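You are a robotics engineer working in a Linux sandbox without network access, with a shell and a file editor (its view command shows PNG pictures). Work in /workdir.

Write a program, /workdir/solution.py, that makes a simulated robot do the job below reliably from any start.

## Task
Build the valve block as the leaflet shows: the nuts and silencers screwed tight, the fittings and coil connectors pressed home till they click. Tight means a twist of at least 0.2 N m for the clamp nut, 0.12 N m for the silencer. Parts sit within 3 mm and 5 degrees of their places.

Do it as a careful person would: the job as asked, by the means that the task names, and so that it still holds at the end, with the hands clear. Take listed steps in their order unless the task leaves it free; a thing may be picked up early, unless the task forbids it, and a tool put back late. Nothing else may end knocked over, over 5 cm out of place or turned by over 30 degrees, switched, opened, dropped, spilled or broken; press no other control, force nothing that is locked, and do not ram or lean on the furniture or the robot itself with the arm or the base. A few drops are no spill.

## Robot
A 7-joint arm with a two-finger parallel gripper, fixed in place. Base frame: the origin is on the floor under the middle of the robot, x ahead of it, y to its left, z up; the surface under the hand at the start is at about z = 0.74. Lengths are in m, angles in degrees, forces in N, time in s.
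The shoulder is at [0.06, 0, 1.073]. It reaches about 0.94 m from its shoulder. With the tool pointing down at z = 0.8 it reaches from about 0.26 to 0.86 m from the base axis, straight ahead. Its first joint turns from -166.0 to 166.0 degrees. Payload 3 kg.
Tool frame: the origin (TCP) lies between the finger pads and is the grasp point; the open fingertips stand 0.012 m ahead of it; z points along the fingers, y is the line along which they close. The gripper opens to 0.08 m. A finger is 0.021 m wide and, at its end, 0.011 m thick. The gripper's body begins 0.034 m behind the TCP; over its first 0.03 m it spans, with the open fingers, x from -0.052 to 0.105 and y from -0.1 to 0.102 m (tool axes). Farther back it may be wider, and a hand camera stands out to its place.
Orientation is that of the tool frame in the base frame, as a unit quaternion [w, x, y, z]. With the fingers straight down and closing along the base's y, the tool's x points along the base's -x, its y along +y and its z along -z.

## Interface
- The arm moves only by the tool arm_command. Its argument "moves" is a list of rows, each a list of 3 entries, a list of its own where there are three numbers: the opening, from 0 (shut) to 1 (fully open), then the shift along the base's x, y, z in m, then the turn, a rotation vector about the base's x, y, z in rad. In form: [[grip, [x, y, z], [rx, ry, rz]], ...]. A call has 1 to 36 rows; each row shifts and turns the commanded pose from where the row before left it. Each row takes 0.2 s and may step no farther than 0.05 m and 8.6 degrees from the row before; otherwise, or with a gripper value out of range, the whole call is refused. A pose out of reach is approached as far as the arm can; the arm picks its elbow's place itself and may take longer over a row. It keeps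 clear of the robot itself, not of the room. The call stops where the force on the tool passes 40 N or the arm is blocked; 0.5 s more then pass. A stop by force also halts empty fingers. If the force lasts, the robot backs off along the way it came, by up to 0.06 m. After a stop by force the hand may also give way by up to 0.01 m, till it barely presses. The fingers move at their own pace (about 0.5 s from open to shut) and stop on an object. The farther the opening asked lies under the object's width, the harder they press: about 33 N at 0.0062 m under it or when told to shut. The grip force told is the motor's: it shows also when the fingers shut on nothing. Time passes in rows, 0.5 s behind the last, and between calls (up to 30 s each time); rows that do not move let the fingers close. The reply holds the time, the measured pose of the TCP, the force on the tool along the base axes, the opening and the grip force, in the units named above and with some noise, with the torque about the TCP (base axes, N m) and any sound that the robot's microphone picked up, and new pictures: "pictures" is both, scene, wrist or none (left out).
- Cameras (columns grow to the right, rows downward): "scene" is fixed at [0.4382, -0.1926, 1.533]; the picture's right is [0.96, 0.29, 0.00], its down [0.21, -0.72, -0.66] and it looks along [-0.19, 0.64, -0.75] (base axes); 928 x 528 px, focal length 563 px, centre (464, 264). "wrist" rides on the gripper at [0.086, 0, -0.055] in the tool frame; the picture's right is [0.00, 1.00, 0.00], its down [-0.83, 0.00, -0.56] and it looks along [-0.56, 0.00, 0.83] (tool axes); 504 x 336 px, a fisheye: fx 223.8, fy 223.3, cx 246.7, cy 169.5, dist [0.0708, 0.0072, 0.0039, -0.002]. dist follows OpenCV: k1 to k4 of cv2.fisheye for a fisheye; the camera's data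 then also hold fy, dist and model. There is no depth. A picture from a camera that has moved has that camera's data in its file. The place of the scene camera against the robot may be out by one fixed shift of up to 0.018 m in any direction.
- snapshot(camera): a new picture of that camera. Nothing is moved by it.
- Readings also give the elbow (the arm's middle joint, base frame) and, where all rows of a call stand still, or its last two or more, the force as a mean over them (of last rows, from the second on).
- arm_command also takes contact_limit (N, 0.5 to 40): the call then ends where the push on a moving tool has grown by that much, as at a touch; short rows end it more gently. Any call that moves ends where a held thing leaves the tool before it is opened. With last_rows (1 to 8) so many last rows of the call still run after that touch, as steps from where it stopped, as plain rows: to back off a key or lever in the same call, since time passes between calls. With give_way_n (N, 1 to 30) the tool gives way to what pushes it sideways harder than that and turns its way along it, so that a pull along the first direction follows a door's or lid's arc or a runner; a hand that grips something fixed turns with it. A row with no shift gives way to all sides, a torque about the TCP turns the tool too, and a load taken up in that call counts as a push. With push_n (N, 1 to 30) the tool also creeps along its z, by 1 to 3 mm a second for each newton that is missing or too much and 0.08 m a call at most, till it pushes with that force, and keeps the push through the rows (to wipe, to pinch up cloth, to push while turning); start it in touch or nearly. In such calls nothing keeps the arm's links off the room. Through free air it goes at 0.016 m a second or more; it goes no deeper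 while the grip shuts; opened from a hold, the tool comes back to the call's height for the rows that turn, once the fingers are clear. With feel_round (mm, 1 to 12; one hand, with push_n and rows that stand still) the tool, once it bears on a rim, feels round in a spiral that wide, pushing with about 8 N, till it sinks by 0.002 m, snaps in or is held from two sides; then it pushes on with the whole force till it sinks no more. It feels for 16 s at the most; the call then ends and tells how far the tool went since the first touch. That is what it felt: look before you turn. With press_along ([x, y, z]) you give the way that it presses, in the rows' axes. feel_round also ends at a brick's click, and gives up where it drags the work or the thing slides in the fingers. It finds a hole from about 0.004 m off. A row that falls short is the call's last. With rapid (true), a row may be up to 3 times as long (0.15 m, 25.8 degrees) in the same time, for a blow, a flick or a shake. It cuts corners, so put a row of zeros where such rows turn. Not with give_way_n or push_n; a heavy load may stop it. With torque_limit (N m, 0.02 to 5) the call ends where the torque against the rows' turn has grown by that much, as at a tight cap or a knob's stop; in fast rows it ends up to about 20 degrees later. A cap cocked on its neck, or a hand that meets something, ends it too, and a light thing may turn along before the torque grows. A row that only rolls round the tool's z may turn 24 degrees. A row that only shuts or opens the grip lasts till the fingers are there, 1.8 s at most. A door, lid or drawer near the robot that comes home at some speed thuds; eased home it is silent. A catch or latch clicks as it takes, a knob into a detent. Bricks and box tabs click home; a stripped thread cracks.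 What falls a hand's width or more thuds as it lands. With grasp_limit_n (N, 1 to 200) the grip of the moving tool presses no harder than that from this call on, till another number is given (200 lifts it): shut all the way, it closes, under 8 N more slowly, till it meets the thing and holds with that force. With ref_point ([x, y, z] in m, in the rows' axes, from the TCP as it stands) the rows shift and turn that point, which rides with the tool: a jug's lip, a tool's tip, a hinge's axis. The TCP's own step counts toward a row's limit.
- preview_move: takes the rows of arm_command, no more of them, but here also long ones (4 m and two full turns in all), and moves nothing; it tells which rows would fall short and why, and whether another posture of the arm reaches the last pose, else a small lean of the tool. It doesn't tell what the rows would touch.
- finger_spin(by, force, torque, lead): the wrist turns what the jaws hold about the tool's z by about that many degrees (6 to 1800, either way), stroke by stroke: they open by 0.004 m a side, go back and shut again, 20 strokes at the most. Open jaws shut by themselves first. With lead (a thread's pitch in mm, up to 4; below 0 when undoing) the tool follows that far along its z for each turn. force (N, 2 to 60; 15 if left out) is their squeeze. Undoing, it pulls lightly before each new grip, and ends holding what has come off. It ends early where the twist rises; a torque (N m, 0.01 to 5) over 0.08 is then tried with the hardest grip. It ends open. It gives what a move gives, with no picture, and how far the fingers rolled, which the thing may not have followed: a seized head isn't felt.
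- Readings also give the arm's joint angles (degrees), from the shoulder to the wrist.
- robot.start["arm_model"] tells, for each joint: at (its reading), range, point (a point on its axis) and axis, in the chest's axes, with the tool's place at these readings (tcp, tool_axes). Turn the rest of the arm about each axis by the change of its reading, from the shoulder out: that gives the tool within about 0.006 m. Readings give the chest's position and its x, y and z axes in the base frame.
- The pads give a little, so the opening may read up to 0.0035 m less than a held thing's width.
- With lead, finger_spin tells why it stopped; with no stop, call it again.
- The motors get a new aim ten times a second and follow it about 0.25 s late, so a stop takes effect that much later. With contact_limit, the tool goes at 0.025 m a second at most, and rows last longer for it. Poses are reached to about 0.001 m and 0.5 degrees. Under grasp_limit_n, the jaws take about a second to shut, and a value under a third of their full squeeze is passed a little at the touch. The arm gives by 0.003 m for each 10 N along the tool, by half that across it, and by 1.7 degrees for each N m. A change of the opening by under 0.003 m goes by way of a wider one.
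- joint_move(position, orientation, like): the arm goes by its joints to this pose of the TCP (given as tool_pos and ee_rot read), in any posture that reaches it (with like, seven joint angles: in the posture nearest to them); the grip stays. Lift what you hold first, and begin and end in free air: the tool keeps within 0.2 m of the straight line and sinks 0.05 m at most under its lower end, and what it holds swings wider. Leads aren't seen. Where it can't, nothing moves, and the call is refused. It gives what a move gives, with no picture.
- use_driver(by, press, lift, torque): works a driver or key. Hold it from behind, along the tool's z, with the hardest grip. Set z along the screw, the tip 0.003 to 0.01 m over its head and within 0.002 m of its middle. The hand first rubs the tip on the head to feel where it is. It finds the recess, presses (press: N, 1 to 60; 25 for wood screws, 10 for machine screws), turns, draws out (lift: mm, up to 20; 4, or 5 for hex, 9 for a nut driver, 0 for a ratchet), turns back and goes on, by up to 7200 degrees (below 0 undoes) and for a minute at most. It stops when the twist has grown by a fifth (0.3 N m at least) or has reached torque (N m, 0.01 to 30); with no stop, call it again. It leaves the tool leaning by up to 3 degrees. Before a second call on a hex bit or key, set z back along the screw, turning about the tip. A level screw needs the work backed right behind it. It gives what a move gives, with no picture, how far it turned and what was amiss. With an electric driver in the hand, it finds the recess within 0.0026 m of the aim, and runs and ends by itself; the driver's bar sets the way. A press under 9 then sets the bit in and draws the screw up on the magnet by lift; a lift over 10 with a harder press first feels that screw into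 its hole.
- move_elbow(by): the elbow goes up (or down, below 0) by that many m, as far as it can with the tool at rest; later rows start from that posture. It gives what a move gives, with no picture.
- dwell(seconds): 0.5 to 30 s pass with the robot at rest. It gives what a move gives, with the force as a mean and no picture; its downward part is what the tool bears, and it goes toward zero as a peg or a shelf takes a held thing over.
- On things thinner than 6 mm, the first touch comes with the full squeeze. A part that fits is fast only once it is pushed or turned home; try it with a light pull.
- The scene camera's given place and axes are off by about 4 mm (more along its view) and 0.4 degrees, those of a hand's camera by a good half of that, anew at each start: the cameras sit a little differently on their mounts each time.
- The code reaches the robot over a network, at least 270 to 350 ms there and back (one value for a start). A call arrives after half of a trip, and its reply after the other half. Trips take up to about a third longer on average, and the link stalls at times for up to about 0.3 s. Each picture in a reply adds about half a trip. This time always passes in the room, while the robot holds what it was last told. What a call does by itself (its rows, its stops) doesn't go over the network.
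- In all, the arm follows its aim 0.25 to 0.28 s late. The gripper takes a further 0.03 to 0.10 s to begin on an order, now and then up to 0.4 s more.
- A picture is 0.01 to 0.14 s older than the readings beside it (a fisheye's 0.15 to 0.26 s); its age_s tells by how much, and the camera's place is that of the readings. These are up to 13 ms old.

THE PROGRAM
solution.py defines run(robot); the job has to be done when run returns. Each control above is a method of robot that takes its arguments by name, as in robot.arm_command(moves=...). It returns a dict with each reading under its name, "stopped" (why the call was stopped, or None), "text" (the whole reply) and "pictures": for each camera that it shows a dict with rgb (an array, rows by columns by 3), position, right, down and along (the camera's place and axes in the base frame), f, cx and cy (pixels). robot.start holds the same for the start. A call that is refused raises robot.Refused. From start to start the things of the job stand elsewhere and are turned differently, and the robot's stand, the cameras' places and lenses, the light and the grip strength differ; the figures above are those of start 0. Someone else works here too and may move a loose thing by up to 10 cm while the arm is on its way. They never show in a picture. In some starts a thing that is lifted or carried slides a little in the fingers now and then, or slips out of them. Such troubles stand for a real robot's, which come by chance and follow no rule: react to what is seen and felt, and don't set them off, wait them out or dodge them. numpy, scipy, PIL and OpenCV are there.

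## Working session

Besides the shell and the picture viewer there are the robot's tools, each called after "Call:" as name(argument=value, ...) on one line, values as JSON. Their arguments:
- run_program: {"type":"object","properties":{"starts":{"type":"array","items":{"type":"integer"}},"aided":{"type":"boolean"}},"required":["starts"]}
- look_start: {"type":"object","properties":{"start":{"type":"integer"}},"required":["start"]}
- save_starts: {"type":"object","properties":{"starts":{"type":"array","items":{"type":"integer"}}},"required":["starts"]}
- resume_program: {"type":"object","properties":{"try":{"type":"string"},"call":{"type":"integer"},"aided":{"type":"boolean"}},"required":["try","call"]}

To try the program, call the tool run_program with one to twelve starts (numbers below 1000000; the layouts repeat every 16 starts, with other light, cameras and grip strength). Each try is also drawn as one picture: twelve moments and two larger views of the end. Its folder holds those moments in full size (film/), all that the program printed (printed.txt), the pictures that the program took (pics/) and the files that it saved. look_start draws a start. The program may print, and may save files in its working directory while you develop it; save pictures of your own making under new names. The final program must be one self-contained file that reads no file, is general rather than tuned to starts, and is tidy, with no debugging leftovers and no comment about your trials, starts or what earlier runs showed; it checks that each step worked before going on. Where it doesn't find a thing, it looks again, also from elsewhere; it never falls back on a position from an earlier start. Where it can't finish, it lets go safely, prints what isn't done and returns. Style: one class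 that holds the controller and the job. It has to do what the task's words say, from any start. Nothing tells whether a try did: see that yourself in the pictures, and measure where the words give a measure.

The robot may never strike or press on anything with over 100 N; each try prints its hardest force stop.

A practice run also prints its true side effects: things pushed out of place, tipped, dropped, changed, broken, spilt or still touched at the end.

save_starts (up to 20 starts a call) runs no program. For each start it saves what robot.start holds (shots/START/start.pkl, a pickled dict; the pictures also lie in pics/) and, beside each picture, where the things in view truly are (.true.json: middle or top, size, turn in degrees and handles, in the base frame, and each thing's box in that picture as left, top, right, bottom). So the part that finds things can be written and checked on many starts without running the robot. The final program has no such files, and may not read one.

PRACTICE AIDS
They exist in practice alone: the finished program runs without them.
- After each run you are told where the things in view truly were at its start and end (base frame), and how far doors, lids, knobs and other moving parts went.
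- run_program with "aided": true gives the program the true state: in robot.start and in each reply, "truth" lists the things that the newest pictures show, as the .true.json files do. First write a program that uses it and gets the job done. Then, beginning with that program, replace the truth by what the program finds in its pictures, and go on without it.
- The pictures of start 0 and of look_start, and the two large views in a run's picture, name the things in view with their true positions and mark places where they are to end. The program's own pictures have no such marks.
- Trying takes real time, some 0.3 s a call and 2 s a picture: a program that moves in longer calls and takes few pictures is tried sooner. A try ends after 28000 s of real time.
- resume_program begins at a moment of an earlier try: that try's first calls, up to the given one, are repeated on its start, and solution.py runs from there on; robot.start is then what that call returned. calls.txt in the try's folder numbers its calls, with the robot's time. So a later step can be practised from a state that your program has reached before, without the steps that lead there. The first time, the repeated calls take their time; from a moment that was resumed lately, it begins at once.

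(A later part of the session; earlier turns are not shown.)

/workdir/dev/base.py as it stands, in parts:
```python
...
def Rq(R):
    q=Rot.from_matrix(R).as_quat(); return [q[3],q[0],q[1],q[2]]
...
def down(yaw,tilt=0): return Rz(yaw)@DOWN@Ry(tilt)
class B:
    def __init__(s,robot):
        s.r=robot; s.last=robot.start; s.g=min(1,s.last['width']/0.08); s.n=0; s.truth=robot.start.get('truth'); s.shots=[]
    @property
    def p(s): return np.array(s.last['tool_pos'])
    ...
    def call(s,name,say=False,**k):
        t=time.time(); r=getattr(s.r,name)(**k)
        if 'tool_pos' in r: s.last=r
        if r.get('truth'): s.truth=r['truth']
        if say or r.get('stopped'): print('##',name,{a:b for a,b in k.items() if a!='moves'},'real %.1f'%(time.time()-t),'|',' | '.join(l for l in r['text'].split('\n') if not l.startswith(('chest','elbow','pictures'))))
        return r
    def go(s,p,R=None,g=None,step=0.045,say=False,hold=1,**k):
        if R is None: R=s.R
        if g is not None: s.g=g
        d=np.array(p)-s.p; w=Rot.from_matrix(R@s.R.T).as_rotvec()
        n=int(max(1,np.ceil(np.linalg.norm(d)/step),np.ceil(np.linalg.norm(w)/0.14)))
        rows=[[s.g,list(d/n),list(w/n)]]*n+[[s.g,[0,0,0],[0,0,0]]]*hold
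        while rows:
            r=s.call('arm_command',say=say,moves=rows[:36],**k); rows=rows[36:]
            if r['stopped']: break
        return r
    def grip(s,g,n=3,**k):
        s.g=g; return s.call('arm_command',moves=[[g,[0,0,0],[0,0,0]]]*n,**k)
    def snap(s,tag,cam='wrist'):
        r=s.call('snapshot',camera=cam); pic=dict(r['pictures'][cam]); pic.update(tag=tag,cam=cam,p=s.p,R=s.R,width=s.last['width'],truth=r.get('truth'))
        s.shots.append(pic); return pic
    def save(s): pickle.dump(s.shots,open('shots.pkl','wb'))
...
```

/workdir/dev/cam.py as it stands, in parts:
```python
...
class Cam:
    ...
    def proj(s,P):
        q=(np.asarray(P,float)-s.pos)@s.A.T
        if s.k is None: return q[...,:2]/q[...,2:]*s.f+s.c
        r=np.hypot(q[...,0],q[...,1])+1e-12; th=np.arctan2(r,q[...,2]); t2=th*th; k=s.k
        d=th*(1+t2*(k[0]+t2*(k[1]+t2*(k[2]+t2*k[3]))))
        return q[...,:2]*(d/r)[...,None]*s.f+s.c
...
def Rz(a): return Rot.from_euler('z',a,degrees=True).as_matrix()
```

View /workdir/pics/s.png

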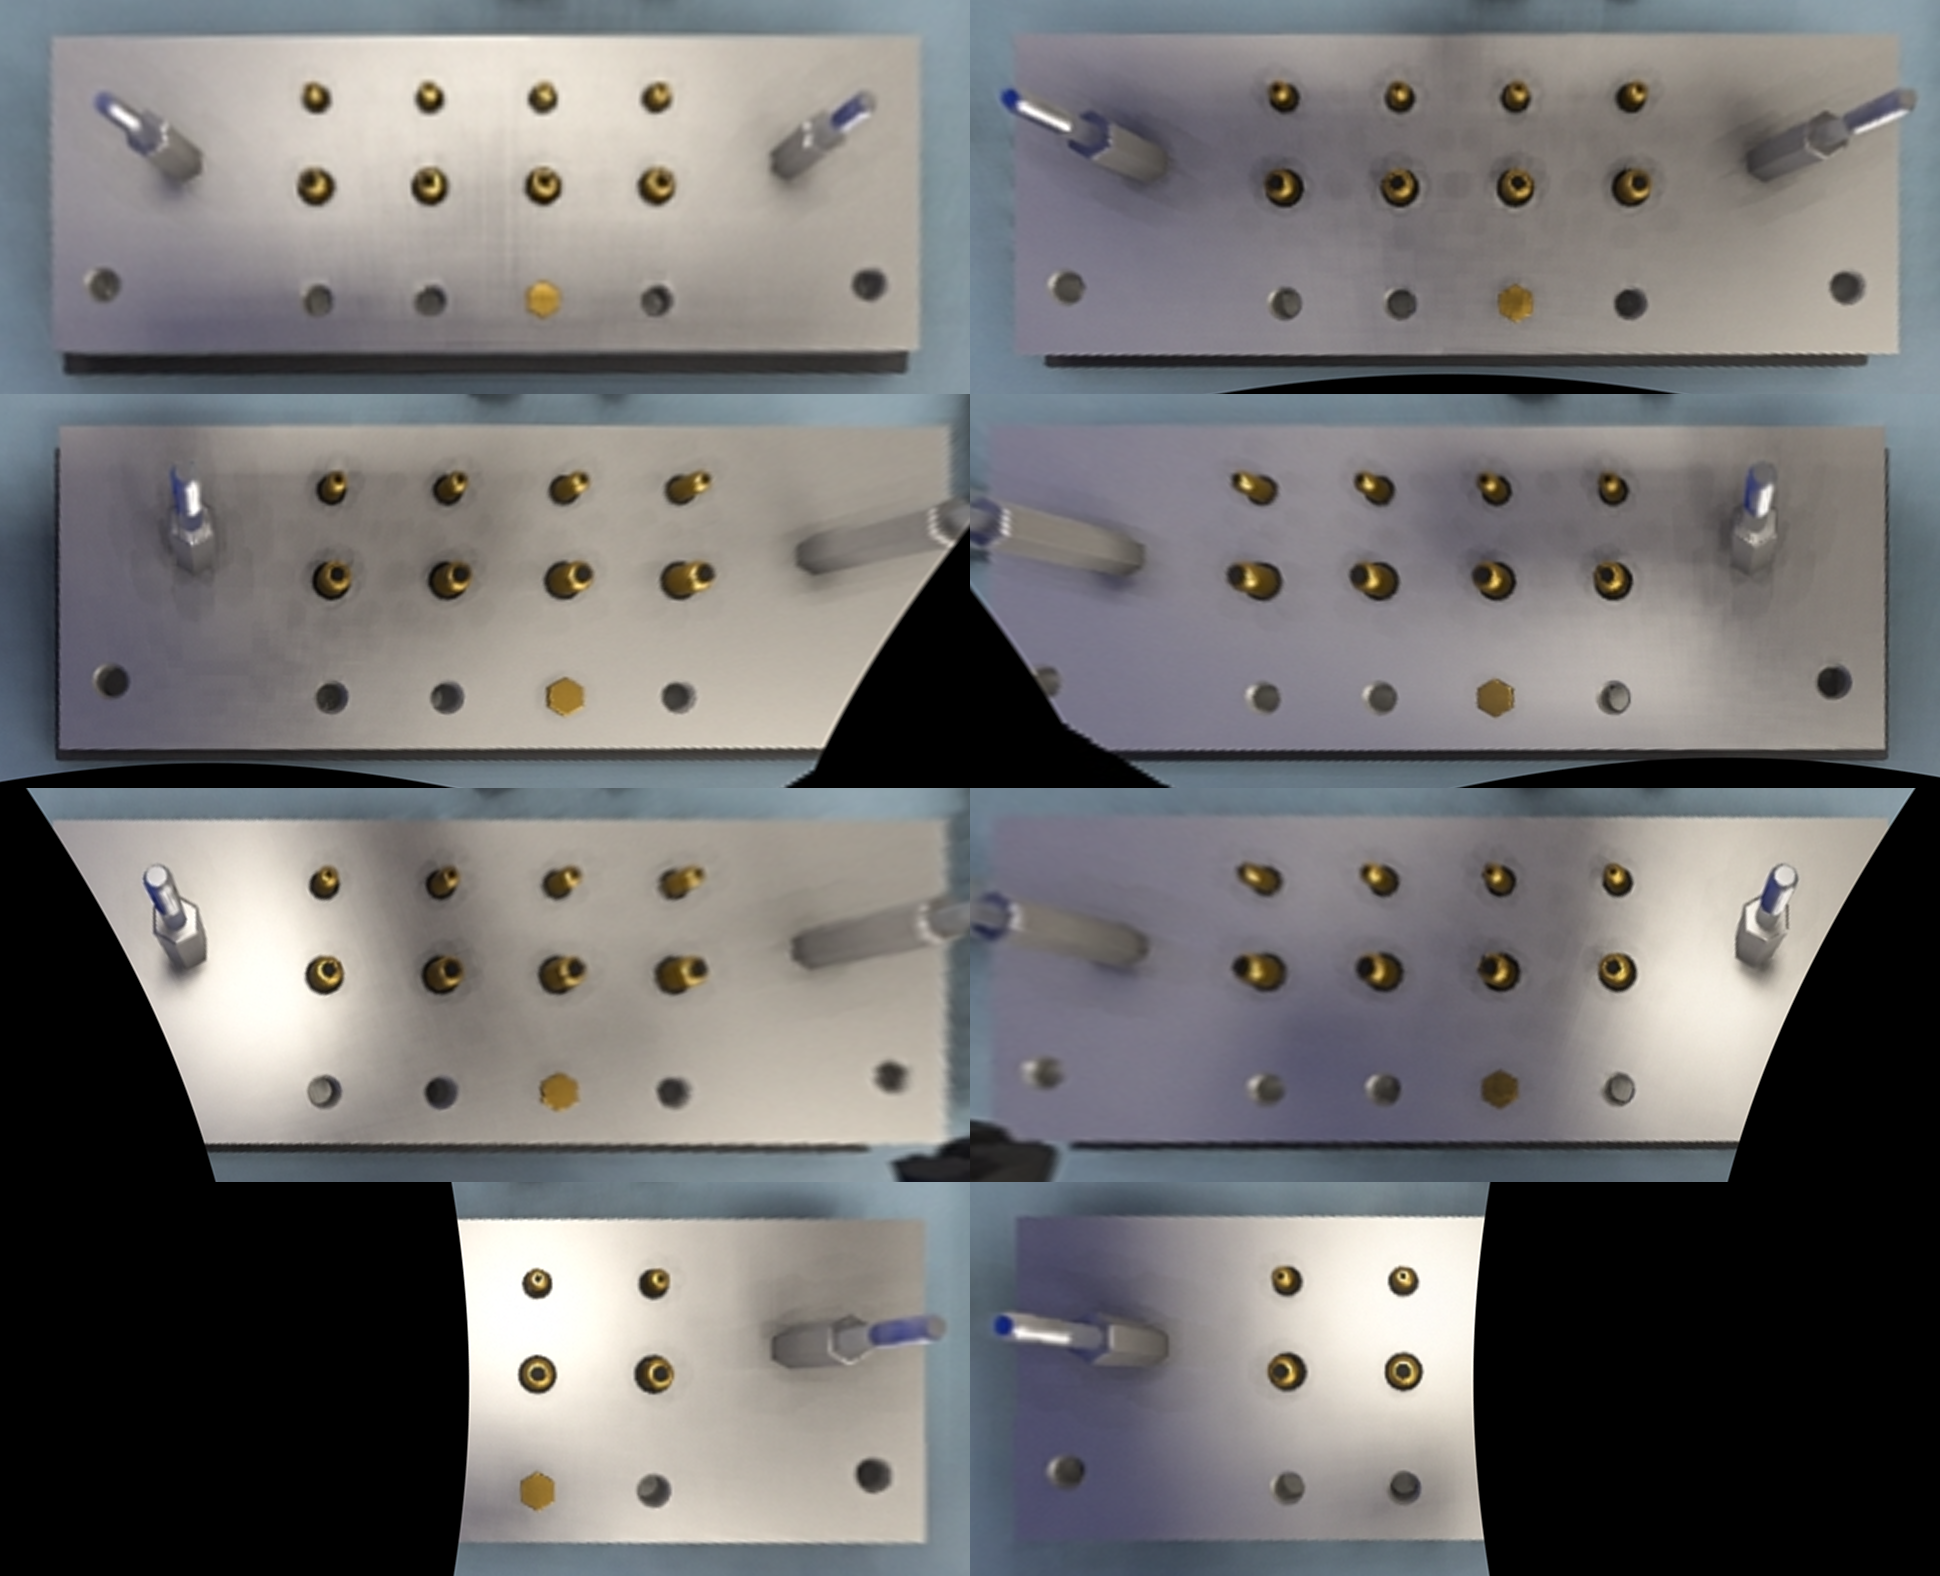

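```bash
cd /workdir; cat > dev/fit0.py <<'E'
import sys; sys.path.insert(0,'/workdir/dev')
from cam import *
from scipy.optimize import least_squares
from scipy.ndimage import map_coordinates, gaussian_filter
def ngon(n,r,c=(0,0),ph=0):
    a=np.radians(ph)+2*np.pi*np.arange(n)/n; return np.c_[np.cos(a),np.sin(a)]*r+c
def rect(w,l,c=(0,0)): return np.array([[w,l],[-w,l],[-w,-l],[w,-l]])/2+c
def prism(out,z0,z1,top=1.,smooth=False,flat=False,m=4):
    c=out.mean(0); lo=np.c_[out,np.full(len(out),z0)]; hi=np.c_[(out-c)*top+c,np.full(len(out),z1)]
    n=len(out); up=np.array([0,0,1.]); E=[]
    if flat:
        for i in range(n): E.append((hi[i],hi[(i+1)%n],up,up,0,1 if smooth else m))
        return dict(E=E,planes=None)
    N=np.cross(np.roll(lo,-1,0)-lo,hi-lo); N/=np.linalg.norm(N,axis=1,keepdims=True)
    for i in range(n):
        j=(i+1)%n; k=1 if smooth else m
        E+=[(hi[i],hi[j],N[i],up,0,k),(lo[i],lo[j],N[i],-up,0,k),(lo[i],hi[i],N[i],N[i-1],smooth,4)]
    return dict(E=E,planes=np.r_[np.c_[N,(N*lo).sum(1)],[[0,0,1,z1],[0,0,-1,-z0]]])
def build(prs):
    P=[];T=[];N1=[];N2=[];S=[]
    for pr in prs:
        for a,b,n1,n2,sm,k in pr['E']:
            for t in (np.arange(k)+.5)/k:
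                P.append(a+(b-a)*t);T.append((b-a)/np.linalg.norm(b-a));N1.append(n1);N2.append(n2);S.append(sm)
    return dict(P=np.array(P),T=np.array(T),N1=np.array(N1),N2=np.array(N2),S=np.array(S,bool),planes=[p['planes'] for p in prs if p['planes'] is not None])
def visible(m,eye):
    d=eye-m['P']; f1=(d*m['N1']).sum(1)>0; f2=(d*m['N2']).sum(1)>0
    v=np.where(m['S'],f1!=f2,f1|f2)
    for pl in m['planes']:
        num=pl[:,3]-0.05-m['P']@pl[:,:3].T; den=d@pl[:,:3].T; t=num/np.where(abs(den)<1e-9,1e-9,den)
        t0=np.where(den<0,t,0).max(1); t1=np.where(den>0,t,1).min(1); v&=~(t0<t1)
    return v
def find(cam,P,T,rng):
    uv=cam.proj(P); t=cam.proj(P+T*1e-4)-uv; t/=np.linalg.norm(t,axis=1,keepdims=True); n=np.c_[-t[:,1],t[:,0]]
    s=np.arange(-rng-1,rng+1.01,0.25); q=(uv[:,None]+s[None,:,None]*n[:,None]).astype(np.float32)
    if not hasattr(cam,'L'): cam.L=cv2.GaussianBlur(cam.img.astype(np.float32),(0,0),0.6)
    pr=cv2.remap(cam.L,q[...,0],q[...,1],cv2.INTER_CUBIC)
    g=np.linalg.norm(pr[:,4:]-pr[:,:-4],axis=2); s=s[2:-2]; w=g*np.exp(-.5*(s/rng)**2)
    pk=np.zeros_like(g,bool); pk[:,1:-1]=(g[:,1:-1]>=g[:,:-2])&(g[:,1:-1]>g[:,2:]); w=w*pk
    k=w.argmax(1).clip(1,len(s)-2); i=np.arange(len(P)); a,b,c=g[i,k-1],g[i,k],g[i,k+1]
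    off=s[k]+0.25*np.clip(0.5*(a-c)/np.minimum(a-2*b+c,-1e-6),-1,1)
    ok=(w.max(1)>4)&(uv[:,0]>8)&(uv[:,0]<cam.img.shape[1]-8)&(uv[:,1]>6)&(uv[:,1]<cam.img.shape[0]-6)
    if cam.k is not None: ok&=np.linalg.norm(uv-cam.c,axis=1)<235
    return uv+off[:,None]*n,n,np.minimum(b/20,1)*ok
def fit(S,mk,x0,free,rngs=(5,3,2,2,1.5,1.5),mask=None,prior=None):
    """mk(x)-> list per view of (prisms,R,t); x has cam offsets c0..c5"""
    x=dict(x0)
    def setup(x):
        cams=[Cam(s,np.array([x['c0'],x['c1'],x['c2']])*1e-3,np.radians([x['c3'],x['c4'],x['c5']])) if s.get('dist') is not None else Cam(s) for s in S]
        prs,poses=mk(x); return cams,build(prs),poses
    for rng in rngs:
        cams,m,poses=setup(x); obs=[]
        for k,(c,(R,t)) in enumerate(zip(cams,poses)):
            v=visible(m,R.T@(c.pos-t)*1000)
            if mask: v&=mask(m['P'],k)
            q,n,w=find(c,m['P'][v]@R.T/1000+t,m['T'][v]@R.T,rng); obs.append((v,q,n,w))
        def res(z):
            y=dict(x); y.update(zip(free,z)); cams,m,poses=setup(y)
            r=[((c.proj(m['P'][v]@R.T/1000+t)-q)*n).sum(1)*w for c,(R,t),(v,q,n,w) in zip(cams,poses,obs)]
            return np.concatenate(r+[[(y[k]-x0[k])*0.05 for k in free]])
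        z=np.array([x[k] for k in free],float); r0=res(z); J=np.array([(res(z+e*0.02)-r0)/0.02 for e in np.eye(len(z))]).T
        d=np.zeros(len(z))
        for _ in range(10):
            r=r0+J@d; W=1/(1+(r/(0.25*rng))**2); H=J.T@(J*W[:,None]); d=-np.linalg.solve(H,J.T@(W*r0))
        x.update(zip(free,z+d))
    sd=np.sqrt(np.diag(np.linalg.inv(H)))*0.4
    print(' '.join(f'{k}={x[k]:.2f}({e:.2f})' for k,e in zip(free,sd)),'mad',np.median(abs(r[r!=0])).round(3))
    return x,setup(x)
def draw(cams,m,poses,sc=3,pad=8,size=None):
    out=[]
    for c,(R,t) in zip(cams,poses):
        v=visible(m,R.T@(c.pos-t)*1000); uv=c.proj(m['P'][v]@R.T/1000+t)
        if size:
            ce=(uv.min(0)+uv.max(0))/2; h=(uv.max(0)-uv.min(0)).max()/2+pad; sc=size/(2*h); lo=ce-h; sz=(size,size)
        else: lo=np.zeros(2); sz=(int(c.img.shape[1]*sc),int(c.img.shape[0]*sc))
        im=cv2.warpAffine(c.img[:,:,::-1].copy(),np.array([[sc,0,-lo[0]*sc],[0,sc,-lo[1]*sc]]),sz,flags=cv2.INTER_CUBIC)
        for q in (uv-lo)*sc: cv2.circle(im,(int(q[0]*16),int(q[1]*16)),16,(0,255,0),-1,shift=4)
        out.append(im)
    return out
def sheet(ims,cols,name='pics/s.png'):
    ims=list(ims)
    while len(ims)%cols: ims.append(ims[0]*0)
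    cv2.imwrite(name,np.vstack([np.hstack(ims[k:k+cols]) for k in range(0,len(ims),cols)]))
E
cat > m.py <<'E'
import sys; sys.path.insert(0,'dev')
from fit0 import *
S=pickle.load(open('runs/004_start0/shots.pkl','rb'))[:9]
def mk(x):
    H=x['H']; pr=[prism(rect(296,114),0,x['hb'],m=40),prism(rect(x['L'],x['W'],(0,x['oy'])),x['hb'],H,m=40)]
    for sx in(-1,1):
        pr+=[prism(ngon(20,x['rs'],(sx*x['xs'],x['ys'])),H,H,smooth=True,flat=True)]
        c=(sx*x['xt'],x['yt'])
        pr+=[prism(ngon(6,x['rh'],c,30),H,H+x['hh']),prism(ngon(16,x['rt'],c),H+x['hh'],x['top'],smooth=True)]
    for i in range(4):
        X=(i-1.5)*x['pitch']
        if i==2: pr+=[prism(ngon(6,x['rp'],(X,x['yf']),30),H,H+x['hp'],flat=True)]
        else: pr+=[prism(ngon(20,x['rf'],(X,x['yf'])),H,H,smooth=True,flat=True)]
        pr+=[prism(ngon(20,x['r1'],(X,x['y1'])),H,H,smooth=True,flat=True),prism(ngon(20,x['r2'],(X,x['y2'])),H,H,smooth=True,flat=True)]
        pr+=[prism(ngon(12,x['q1'],(X,x['y1'])),H,H+x['h1'],top=.999,smooth=True),prism(ngon(12,x['q2'],(X,x['y2'])),H,H+x['h2'],top=.999,smooth=True)]
        pr[-1]['E']=[];pr[-2]['E']=[]
    return pr,[(Rz(x['yaw']),np.array([x['X'],x['Y'],740+x['Z']])/1000)]*len(S)
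x=dict(X=265,Y=357,Z=0,yaw=-45,H=35,hb=5,L=276,W=100,oy=0,rs=5.5,xs=122,ys=-30,xt=96,yt=8,rh=6.5,hh=26,rt=3.5,top=81,pitch=36,rp=6,hp=1,yf=-35,rf=5,r1=6,r2=4.7,y1=0,y2=28,q1=3,q2=2.5,h1=7,h2=7,c0=0,c1=0,c2=0,c3=0,c4=0,c5=0)
x,_=fit(S,mk,x,['X','Y','yaw','H','c0','c1','c2','c3','c4','c5'],mask=lambda P,k:P[:,2]>20)
x,r=fit(S,mk,x,[k for k in x if k not in('Z','q1','q2','h1','h2')],mask=lambda P,k:P[:,2]>1)
pickle.dump(x,open('dev/x0.pkl','wb'))
ims=draw(*r,sc=1.9); sheet([ims[i] for i in (1,3,5,8)],2)
E
time python3 m.py
```

```text
X=266.38(0.01) Y=358.27(0.01) yaw=-45.02(0.01) H=36.96(0.07) c0=0.87(0.04) c1=0.78(0.06) c2=0.98(0.06) c3=-0.04(0.02) c4=0.13(0.01) c5=0.03(0.01) mad 0.255
X=265.12(0.02) Y=357.00(0.02) yaw=-45.00(0.01) H=27.22(1.62) hb=3.11(1.60) L=275.71(0.06) W=99.96(0.04) oy=-0.15(0.03) rs=4.86(0.03) xs=121.16(0.05) ys=-29.36(0.05) xt=95.91(0.03) yt=9.82(0.04) rh=6.41(0.02) hh=26.80(0.07) rt=2.96(0.02) top=72.25(1.62) pitch=36.00(0.01) rp=6.31(0.03) hp=0.48(0.09) yf=-34.16(0.04) rf=5.14(0.02) r1=6.04(0.01) r2=4.71(0.02) y1=1.91(0.04) y2=29.88(0.04) c0=0.79(0.03) c1=-4.52(0.91) c2=9.03(1.33) c3=-0.10(0.01) c4=0.11(0.01) c5=0.02(0.01) mad 0.174
real	0m8.629s
user	0m8.604s
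sys	0m0.652s
```

View /workdir/pics/s.png

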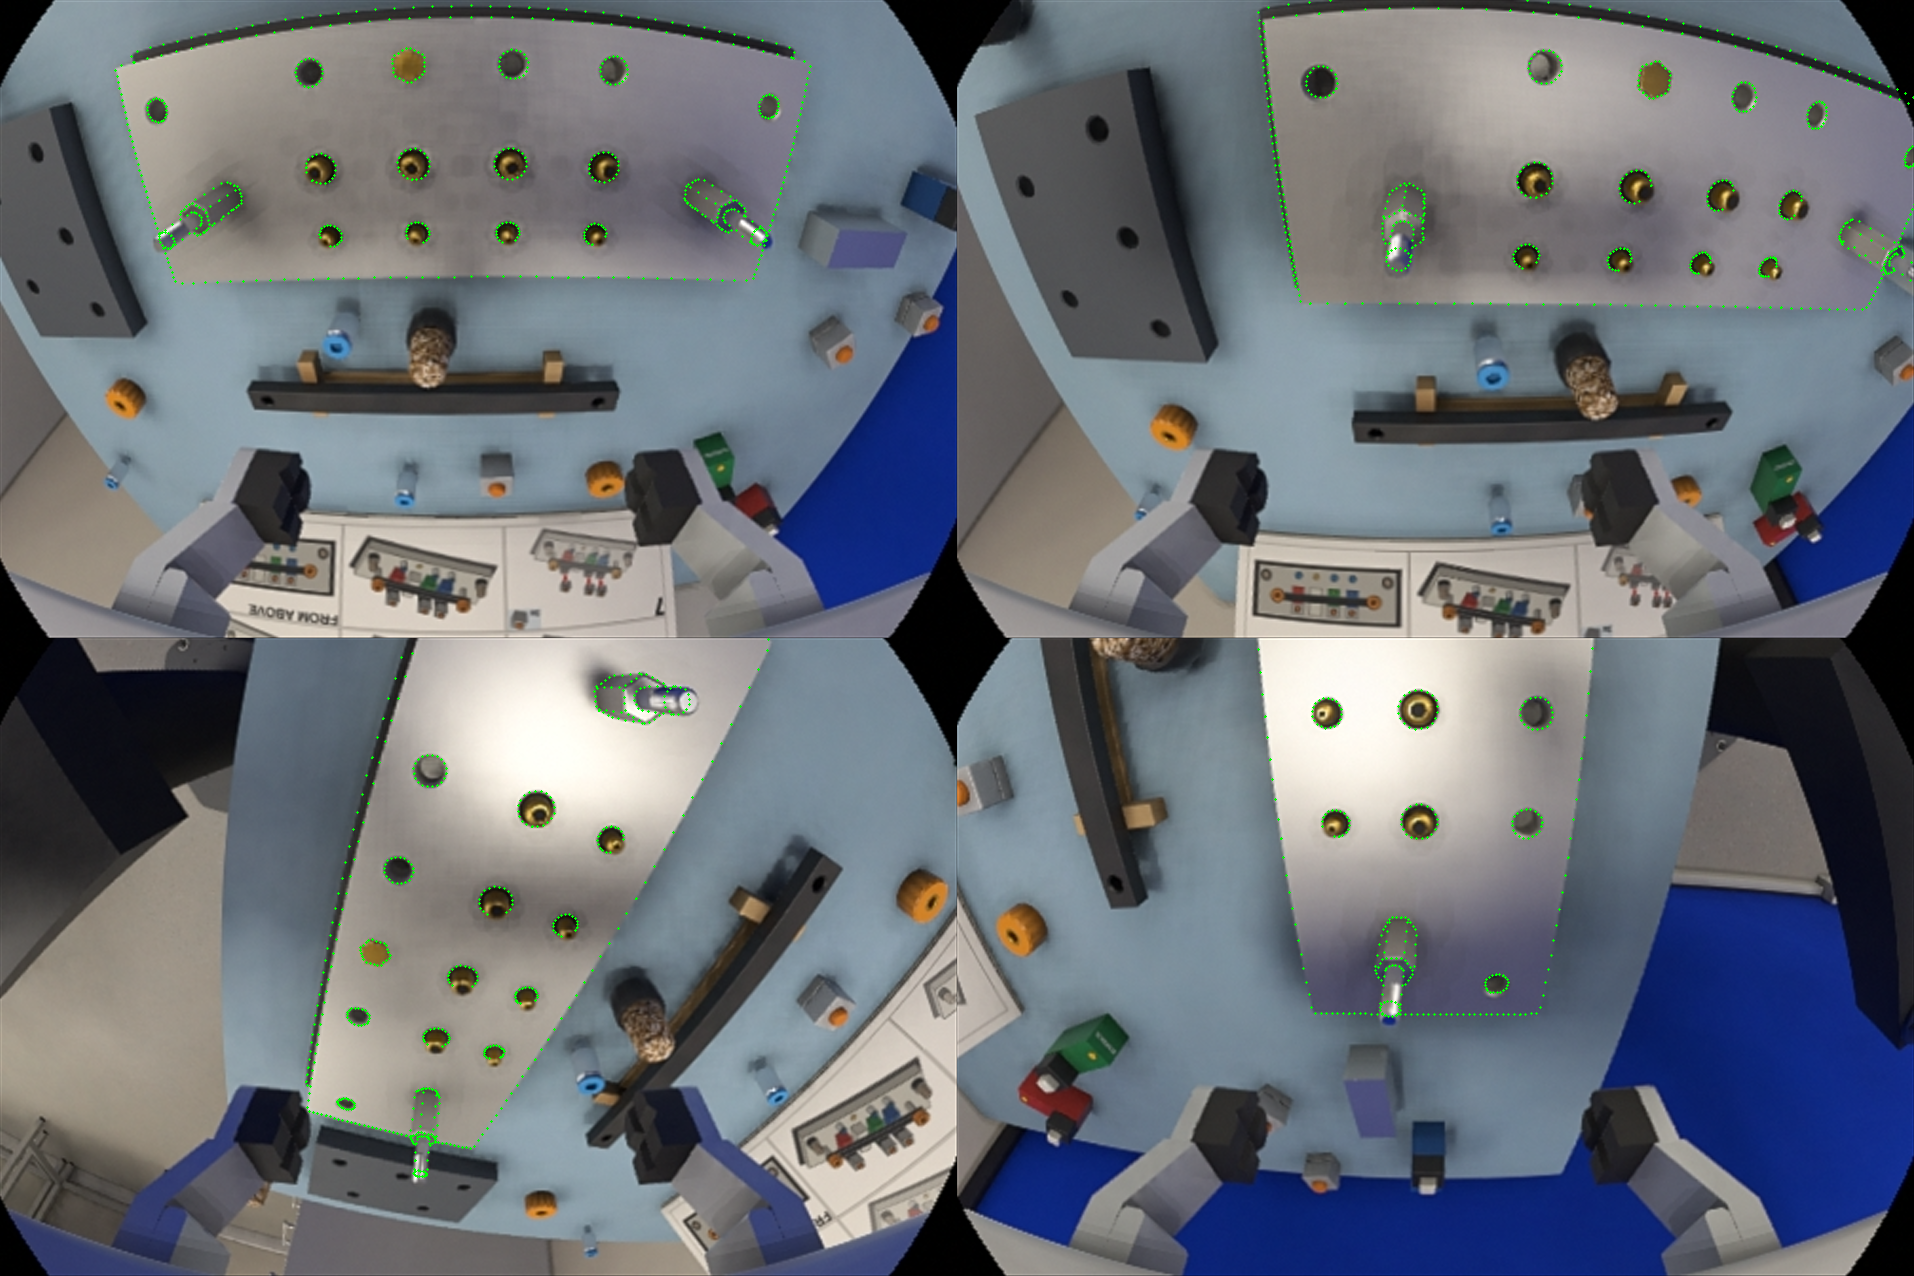

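```bash
cd /workdir; cat > dev/layouts.py <<'E'
import json,glob,numpy as np,cv2,pickle
def Rz(a):
    a=np.radians(a); return np.array([[np.cos(a),-np.sin(a)],[np.sin(a),np.cos(a)]])
L={}
for i in range(16):
    T=[]
    for f in glob.glob(f'shots/{i}/pics/*.true.json')+glob.glob(f'shots/{i+16}/pics/*.true.json'):
        for t in json.load(open(f))['things']:
            if not any(u['name']==t['name'] and np.linalg.norm(np.subtract(u['centre'],t['centre']))<0.01 for u in T): T.append(t)
    m=[t for t in T if 'manifold' in t['name']]
    if m: M=np.array(m[0]['centre'][:2]); yaw=m[0]['yaw']
    else:
        h=[t for t in T if 'holder' in t['name']][0]; yaw=h['yaw']; M=np.array(h['centre'][:2])-Rz(yaw)@[0.245,0.025]
    L[i]=dict(M=M,yaw=yaw,T=T)
pickle.dump(L,open('dev/layouts.pkl','wb'))
col={'solenoid valve':(0,0,255),'blanking block':(150,150,150),'clamp bar':(0,0,0),'clamp nut':(0,140,255),'silencer':(30,80,130),'push-in fitting':(255,100,0),'coil connector':(200,0,200),'valve manifold':(90,90,90),'parts holder':(60,60,60)}
ims=[]
for i,l in L.items():
    im=np.full((340,500,3),255,np.uint8); f=lambda p:(np.array(p)*[640,-640]+[250,230]).astype(np.int32)
    cv2.polylines(im,[f([[-.355,-.117],[.355,-.117],[.355,.4],[-.355,.4]])],True,(200,200,0))
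    A=Rz(l['yaw']); sh=A.T@(np.array([0.06,0])-l['M']); cv2.circle(im,tuple(f(sh)),int(.8*640),(0,200,0)); cv2.circle(im,tuple(f(sh)),int(.25*640),(0,200,0))
    cv2.polylines(im,[f([[-.148,-.057],[.148,-.057],[.148,.057],[-.148,.057]])],True,(0,0,0))
    for t in l['T']:
        c=A.T@(np.array(t['centre'][:2])-l['M']); s=np.array(t['size'][:2])/2
        q=np.array([[1,1],[-1,1],[-1,-1],[1,-1]])*s@Rz(t['yaw']-l['yaw']).T+c
        cv2.polylines(im,[f(q)],True,col[t['name']],3 if t['tilt']>20 else 1)
    cv2.putText(im,f"{i} sh {sh.round(2)}",(10,330),0,.5,(0,0,0)); ims.append(im)
cv2.imwrite('pics/s.png',np.vstack([np.hstack(ims[k:k+4]) for k in range(0,16,4)]))
E
python3 dev/layouts.py
```

```text
Traceback (most recent call last):
  File "/workdir/dev/layouts.py", line 26, in <module>
    cv2.polylines(im,[f(q)],True,col[t['name']],3 if t['tilt']>20 else 1)
                                 ~~~^^^^^^^^^^^
KeyError: 'wooden rest'
```

View /workdir/pics/s.png

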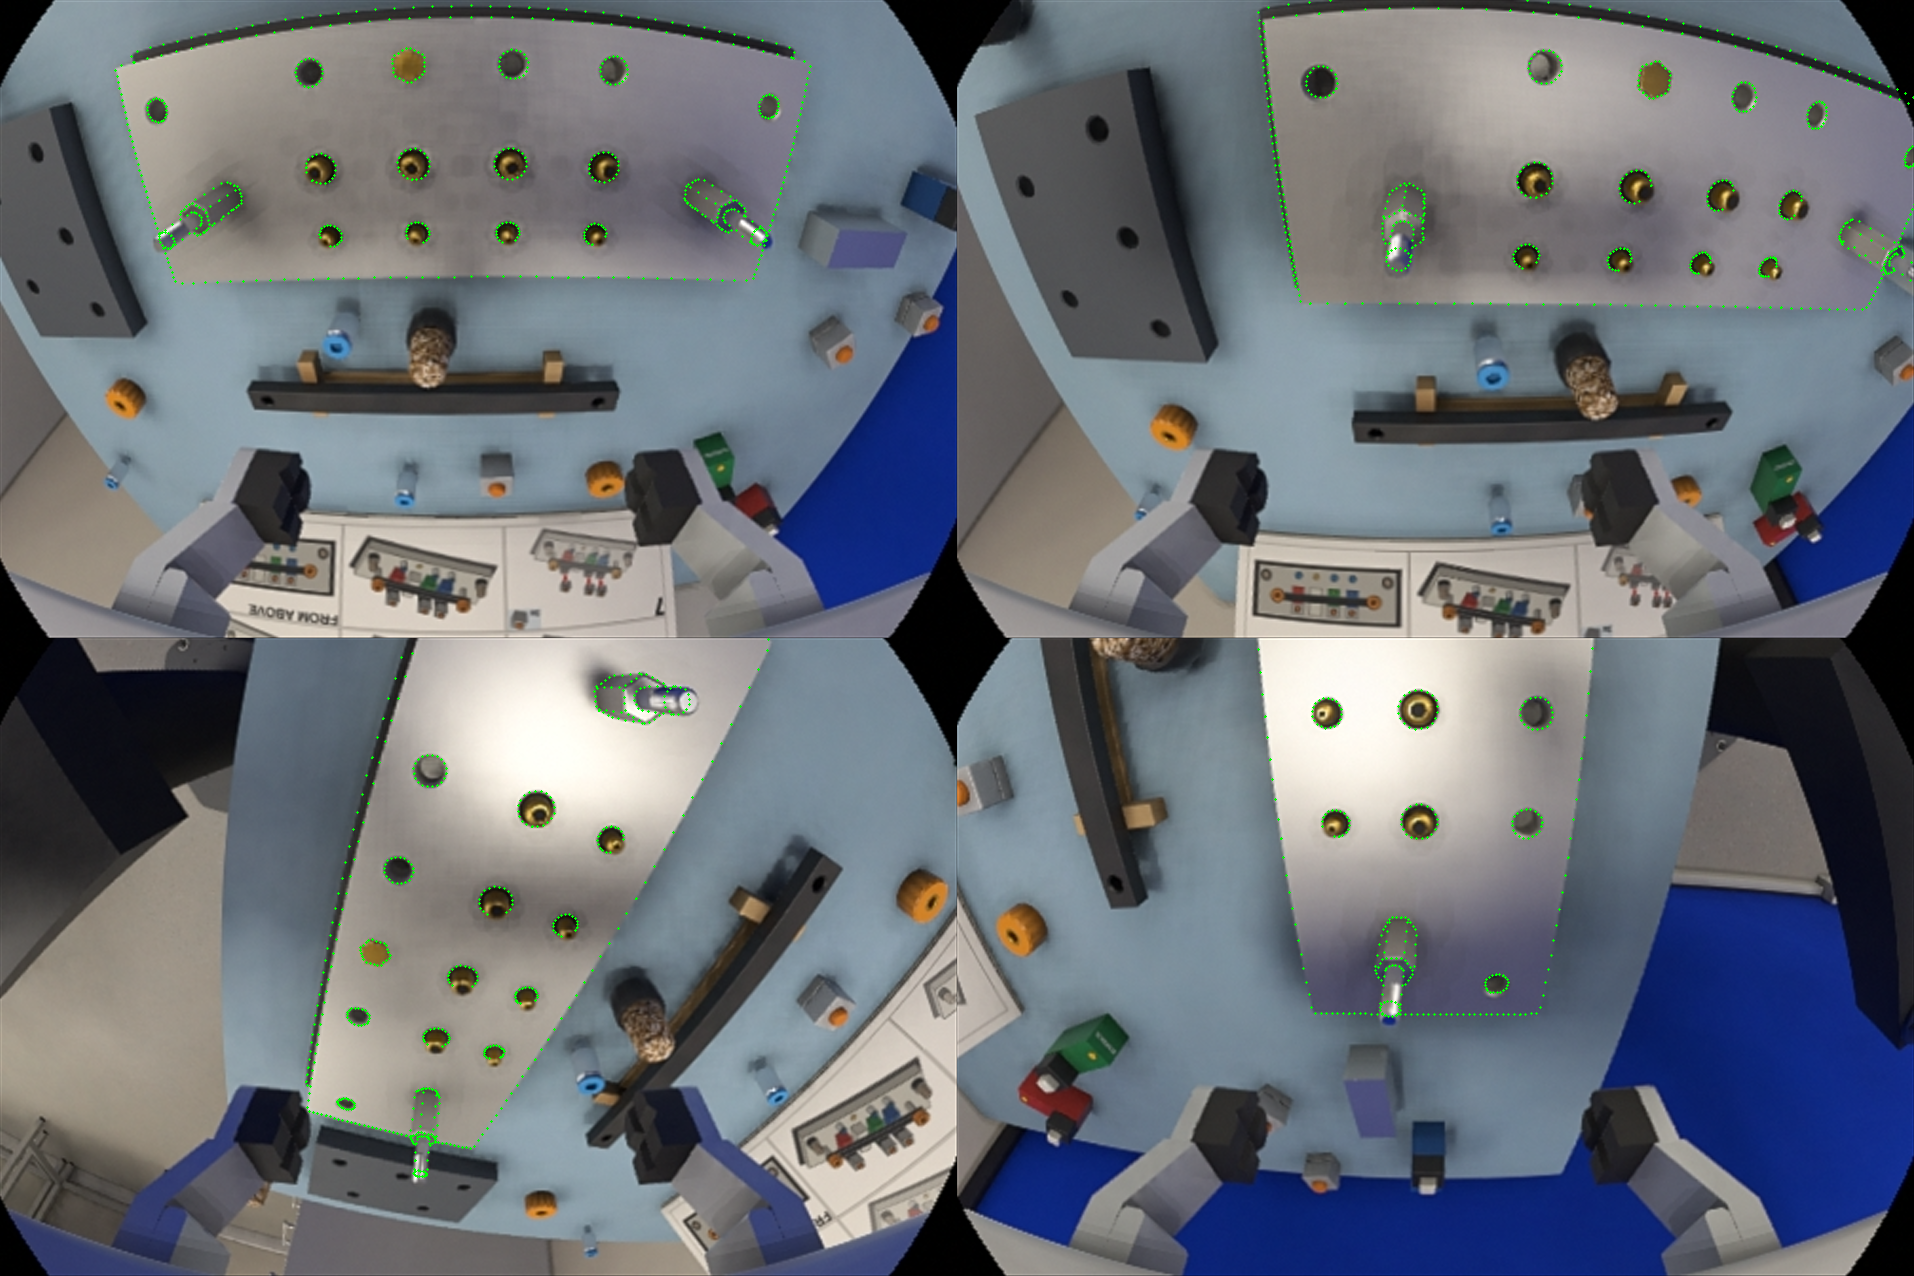

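```bash
cd /workdir; sed -i "s/'parts holder':(60,60,60)}/'parts holder':(60,60,60),'wooden rest':(0,200,200)}/" dev/layouts.py; python3 dev/layouts.py && grep -ho '"name": "wooden rest[^}]*' shots/*/pics/*.true.json | sort | uniq | head
```

```text
"name": "wooden rest", "centre": [0.389, 0.396, 0.746], "size": [0.15, 0.044, 0.012], "yaw": -44.0, "tilt": 0, "foot_top_z": [0.74, 0.752], "box": [174, 154, 246, 216]
"name": "wooden rest", "centre": [0.389, 0.396, 0.746], "size": [0.15, 0.044, 0.012], "yaw": -44.0, "tilt": 0, "foot_top_z": [0.74, 0.752], "box": [460, 227, 540, 298]
```

View /workdir/pics/s.png

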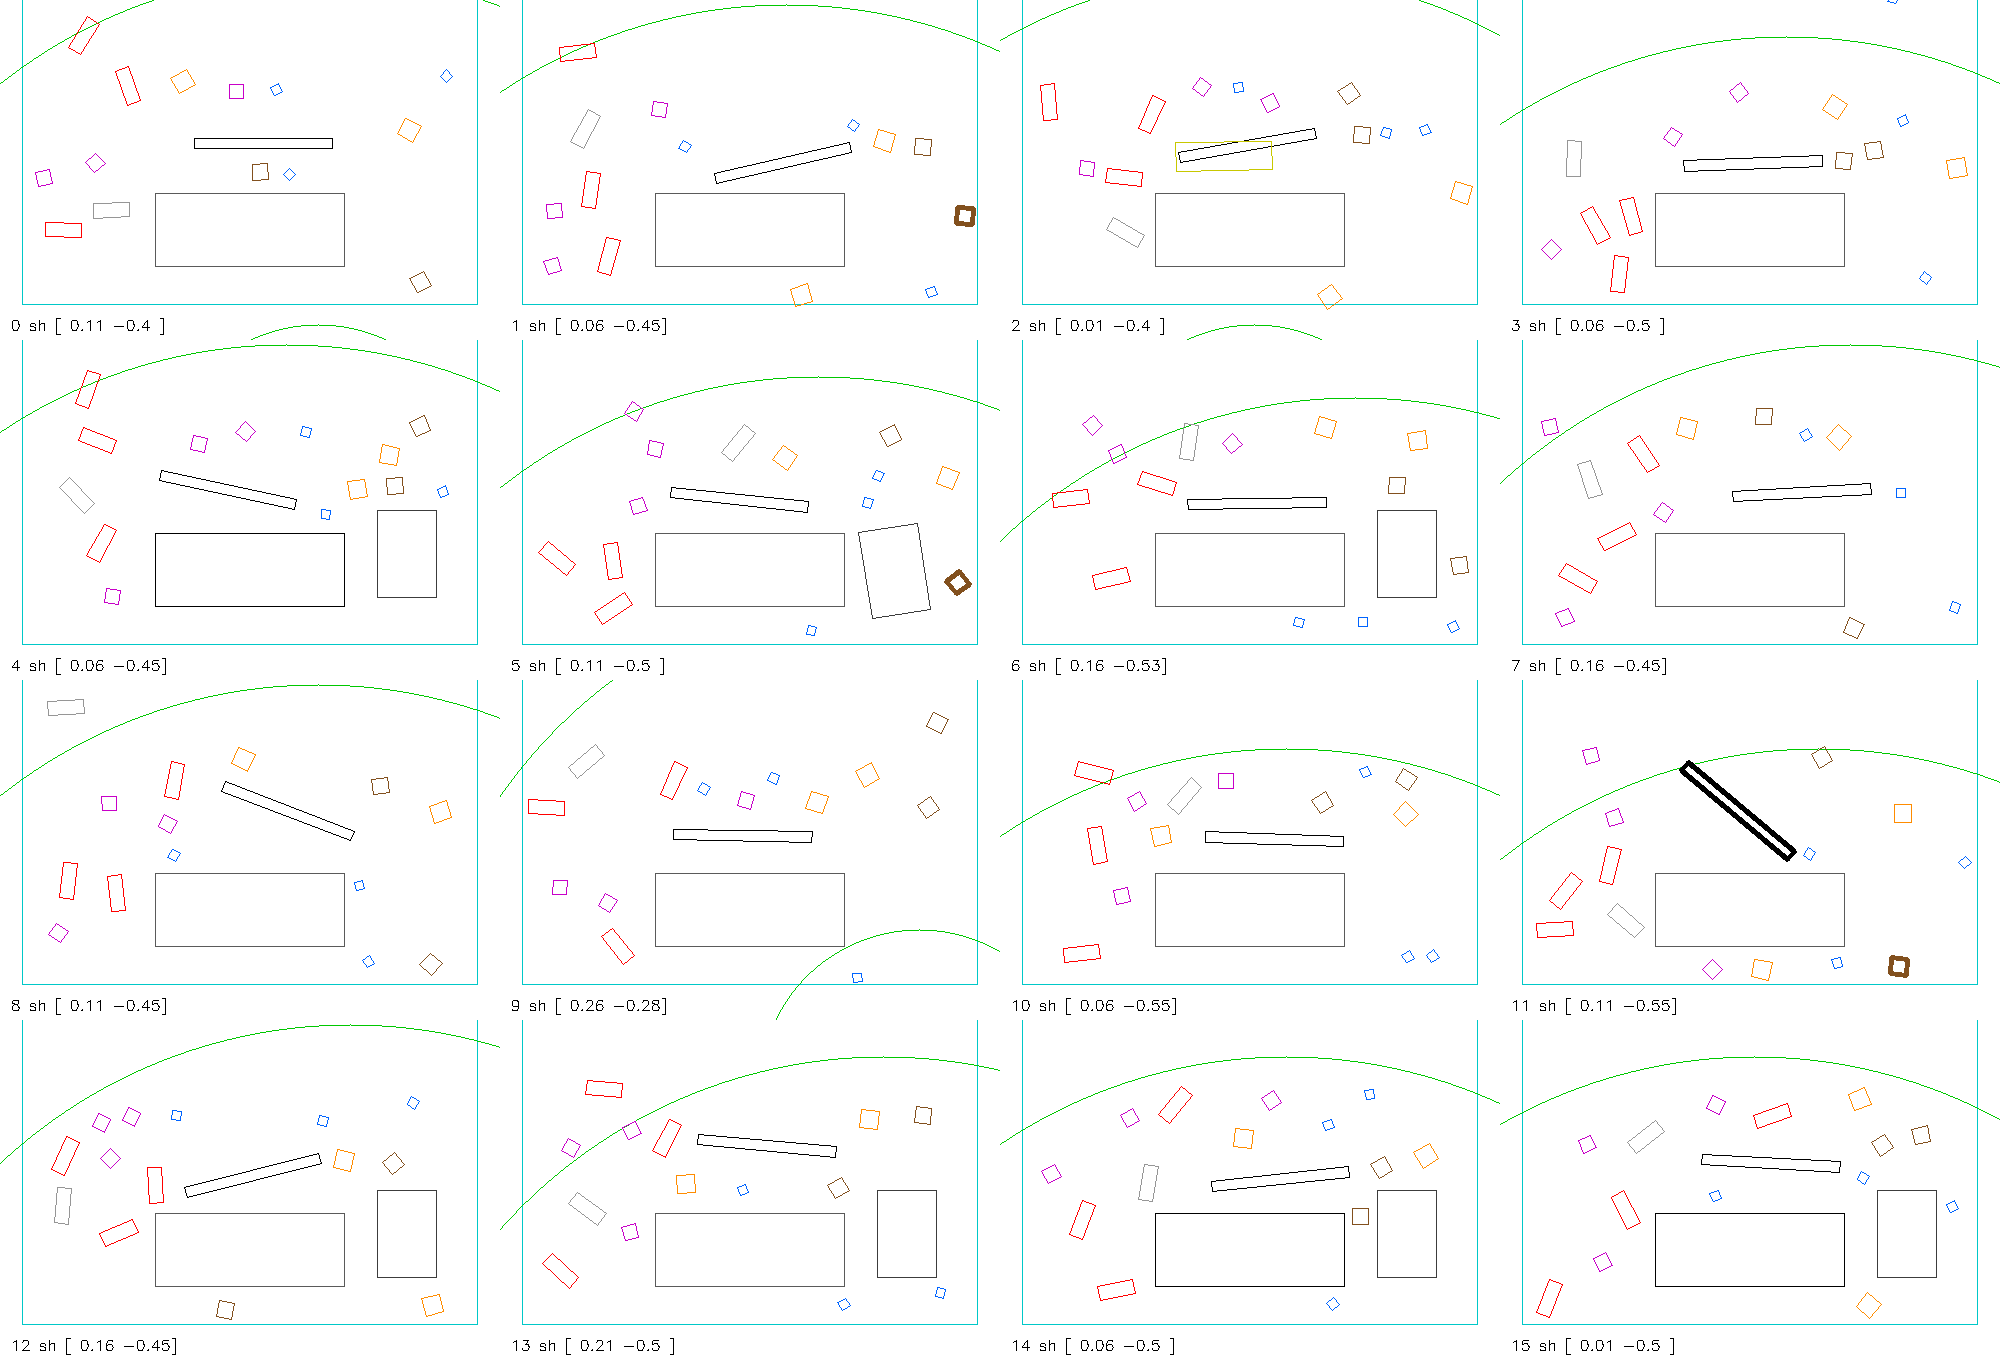

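```bash
cd /workdir; python3 - <<'E'
s=open('dev/base.py').read()
s=s.replace("s.shots=[]","s.shots=[]; s.cp=s.p; s.cR=s.R")
s=s.replace("        if r.get('truth')","        if 'tool_pos' in r and (r['stopped'] or name!='arm_command' or 'push_n' in k or 'give_way_n' in k): s.cp=s.p; s.cR=s.R\n        if r.get('truth')")
s=s.replace("if R is None: R=s.R","if R is None: R=s.cR")
s=s.replace("d=np.array(p)-s.p; w=Rot.from_matrix(R@s.R.T).as_rotvec()","d=np.array(p)-s.cp; w=Rot.from_matrix(R@s.cR.T).as_rotvec(); s.cp=np.array(p,float); s.cR=R")
s=s.replace("(('chest','elbow','pictures'))","(('chest','elbow','pictures','joints allow','stops so','joint angles','ee_rot'))")
open('dev/base.py','w').write(s)
E
cat > dev/e1.py <<'E'
def run(robot):
    b=B(robot); T0=list(b.truth)
    M=np.array([0.26517,0.357,0.74]); A=Rz(-45)
    def err(p,R): print('   err',((b.p-p)*1000).round(1),np.degrees(Rot.from_matrix(b.R@R.T).as_rotvec()).round(2))
    for i,(x,y,z,yaw,tilt) in enumerate([(0,0.06,0.12,45,25),(0.05,0.0,0.13,45,-30),(-0.06,0.0,0.12,0,-30),(0.06,0.0,0.12,100,30)]):
        p=M+A@np.array([x,y,z]); R=down(yaw,tilt); b.go(p,R,hold=0); err(p,R)
        b.call('dwell',seconds=1); b.cp=p; b.cR=R; err(p,R)
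        b.snap('tilt%d'%i)
        for k in range(2):
            b.go(b.cp+(p-b.p),Rot.from_matrix(R@b.R.T).as_matrix()@b.cR,hold=0); err(p,R)
    r=robot.preview_move(moves=[[1,[0.1,0,0],[0,0,0]],[1,[0.5,0.3,0],[0,0,0]],[1,[-0.5,-0.3,0],[0,0,2.5]]]); print(r)
    b.go(M+[0,0,0.16],down(45))
    for y,z in [(0.0,0.07),(0.0,0.11),(0.0,0.16),(0.0,0.24),(0.12,0.07),(0.12,0.14),(0.22,0.07),(-0.1,0.07)]:
        b.go(M+A@np.array([-0.23,y,max(z,0.12)]),down(45)); b.go(M+A@np.array([-0.23,y,z]),down(45))
        r=b.go(M+A@np.array([-0.36,y,z]),contact_limit=4,hold=0); print('WALL',y,z,(A.T@(b.p-M)).round(4),A.T@r['force'])
        b.go(M+A@np.array([-0.23,y,z])); b.go(M+A@np.array([-0.23,y,max(z,0.12)]))
    for name,idx,yaw in [('silencer',1,45),('push-in fitting',2,-25),('clamp nut',1,-20),('coil connector',0,120),('solenoid valve',1,70),('solenoid valve',1,10)]:
        c=np.array([t for t in T0 if t['name']==name][idx]['centre'])
        b.go([b.p[0],b.p[1],0.9]); b.go([c[0],c[1],0.9],down(yaw,-30))
        b.go([c[0],c[1],0.81],hold=2,contact_limit=4); b.snap(name+str(yaw))
        if name in('silencer','push-in fitting'): b.go([c[0],c[1],0.775],hold=2,contact_limit=4); b.snap(name+str(yaw))
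    b.go([b.p[0],b.p[1],0.95]); b.go([0.4,0.2,1.1],down(20))
    sc=robot.start['pictures']['scene']; z=sc['right']; y=-sc['along']; z=z/np.linalg.norm(z); y=y-z*(y@z); y/=np.linalg.norm(y)
    P=sc['position']+0.45*sc['along']+0.06*z
    R=np.c_[np.cross(y,z),y,z]
    for RR in (R,R@Rz(90),R@Rz(180)):
        try: b.call('joint_move',position=list(P),orientation=Rq(RR),say=True)
        except robot.Refused as e: print(e); continue
        b.grip(0.4); b.snap('hand','scene')
    b.save()
E
cat dev/base.py dev/e1.py > solution.py
```

```text
(no output)
```

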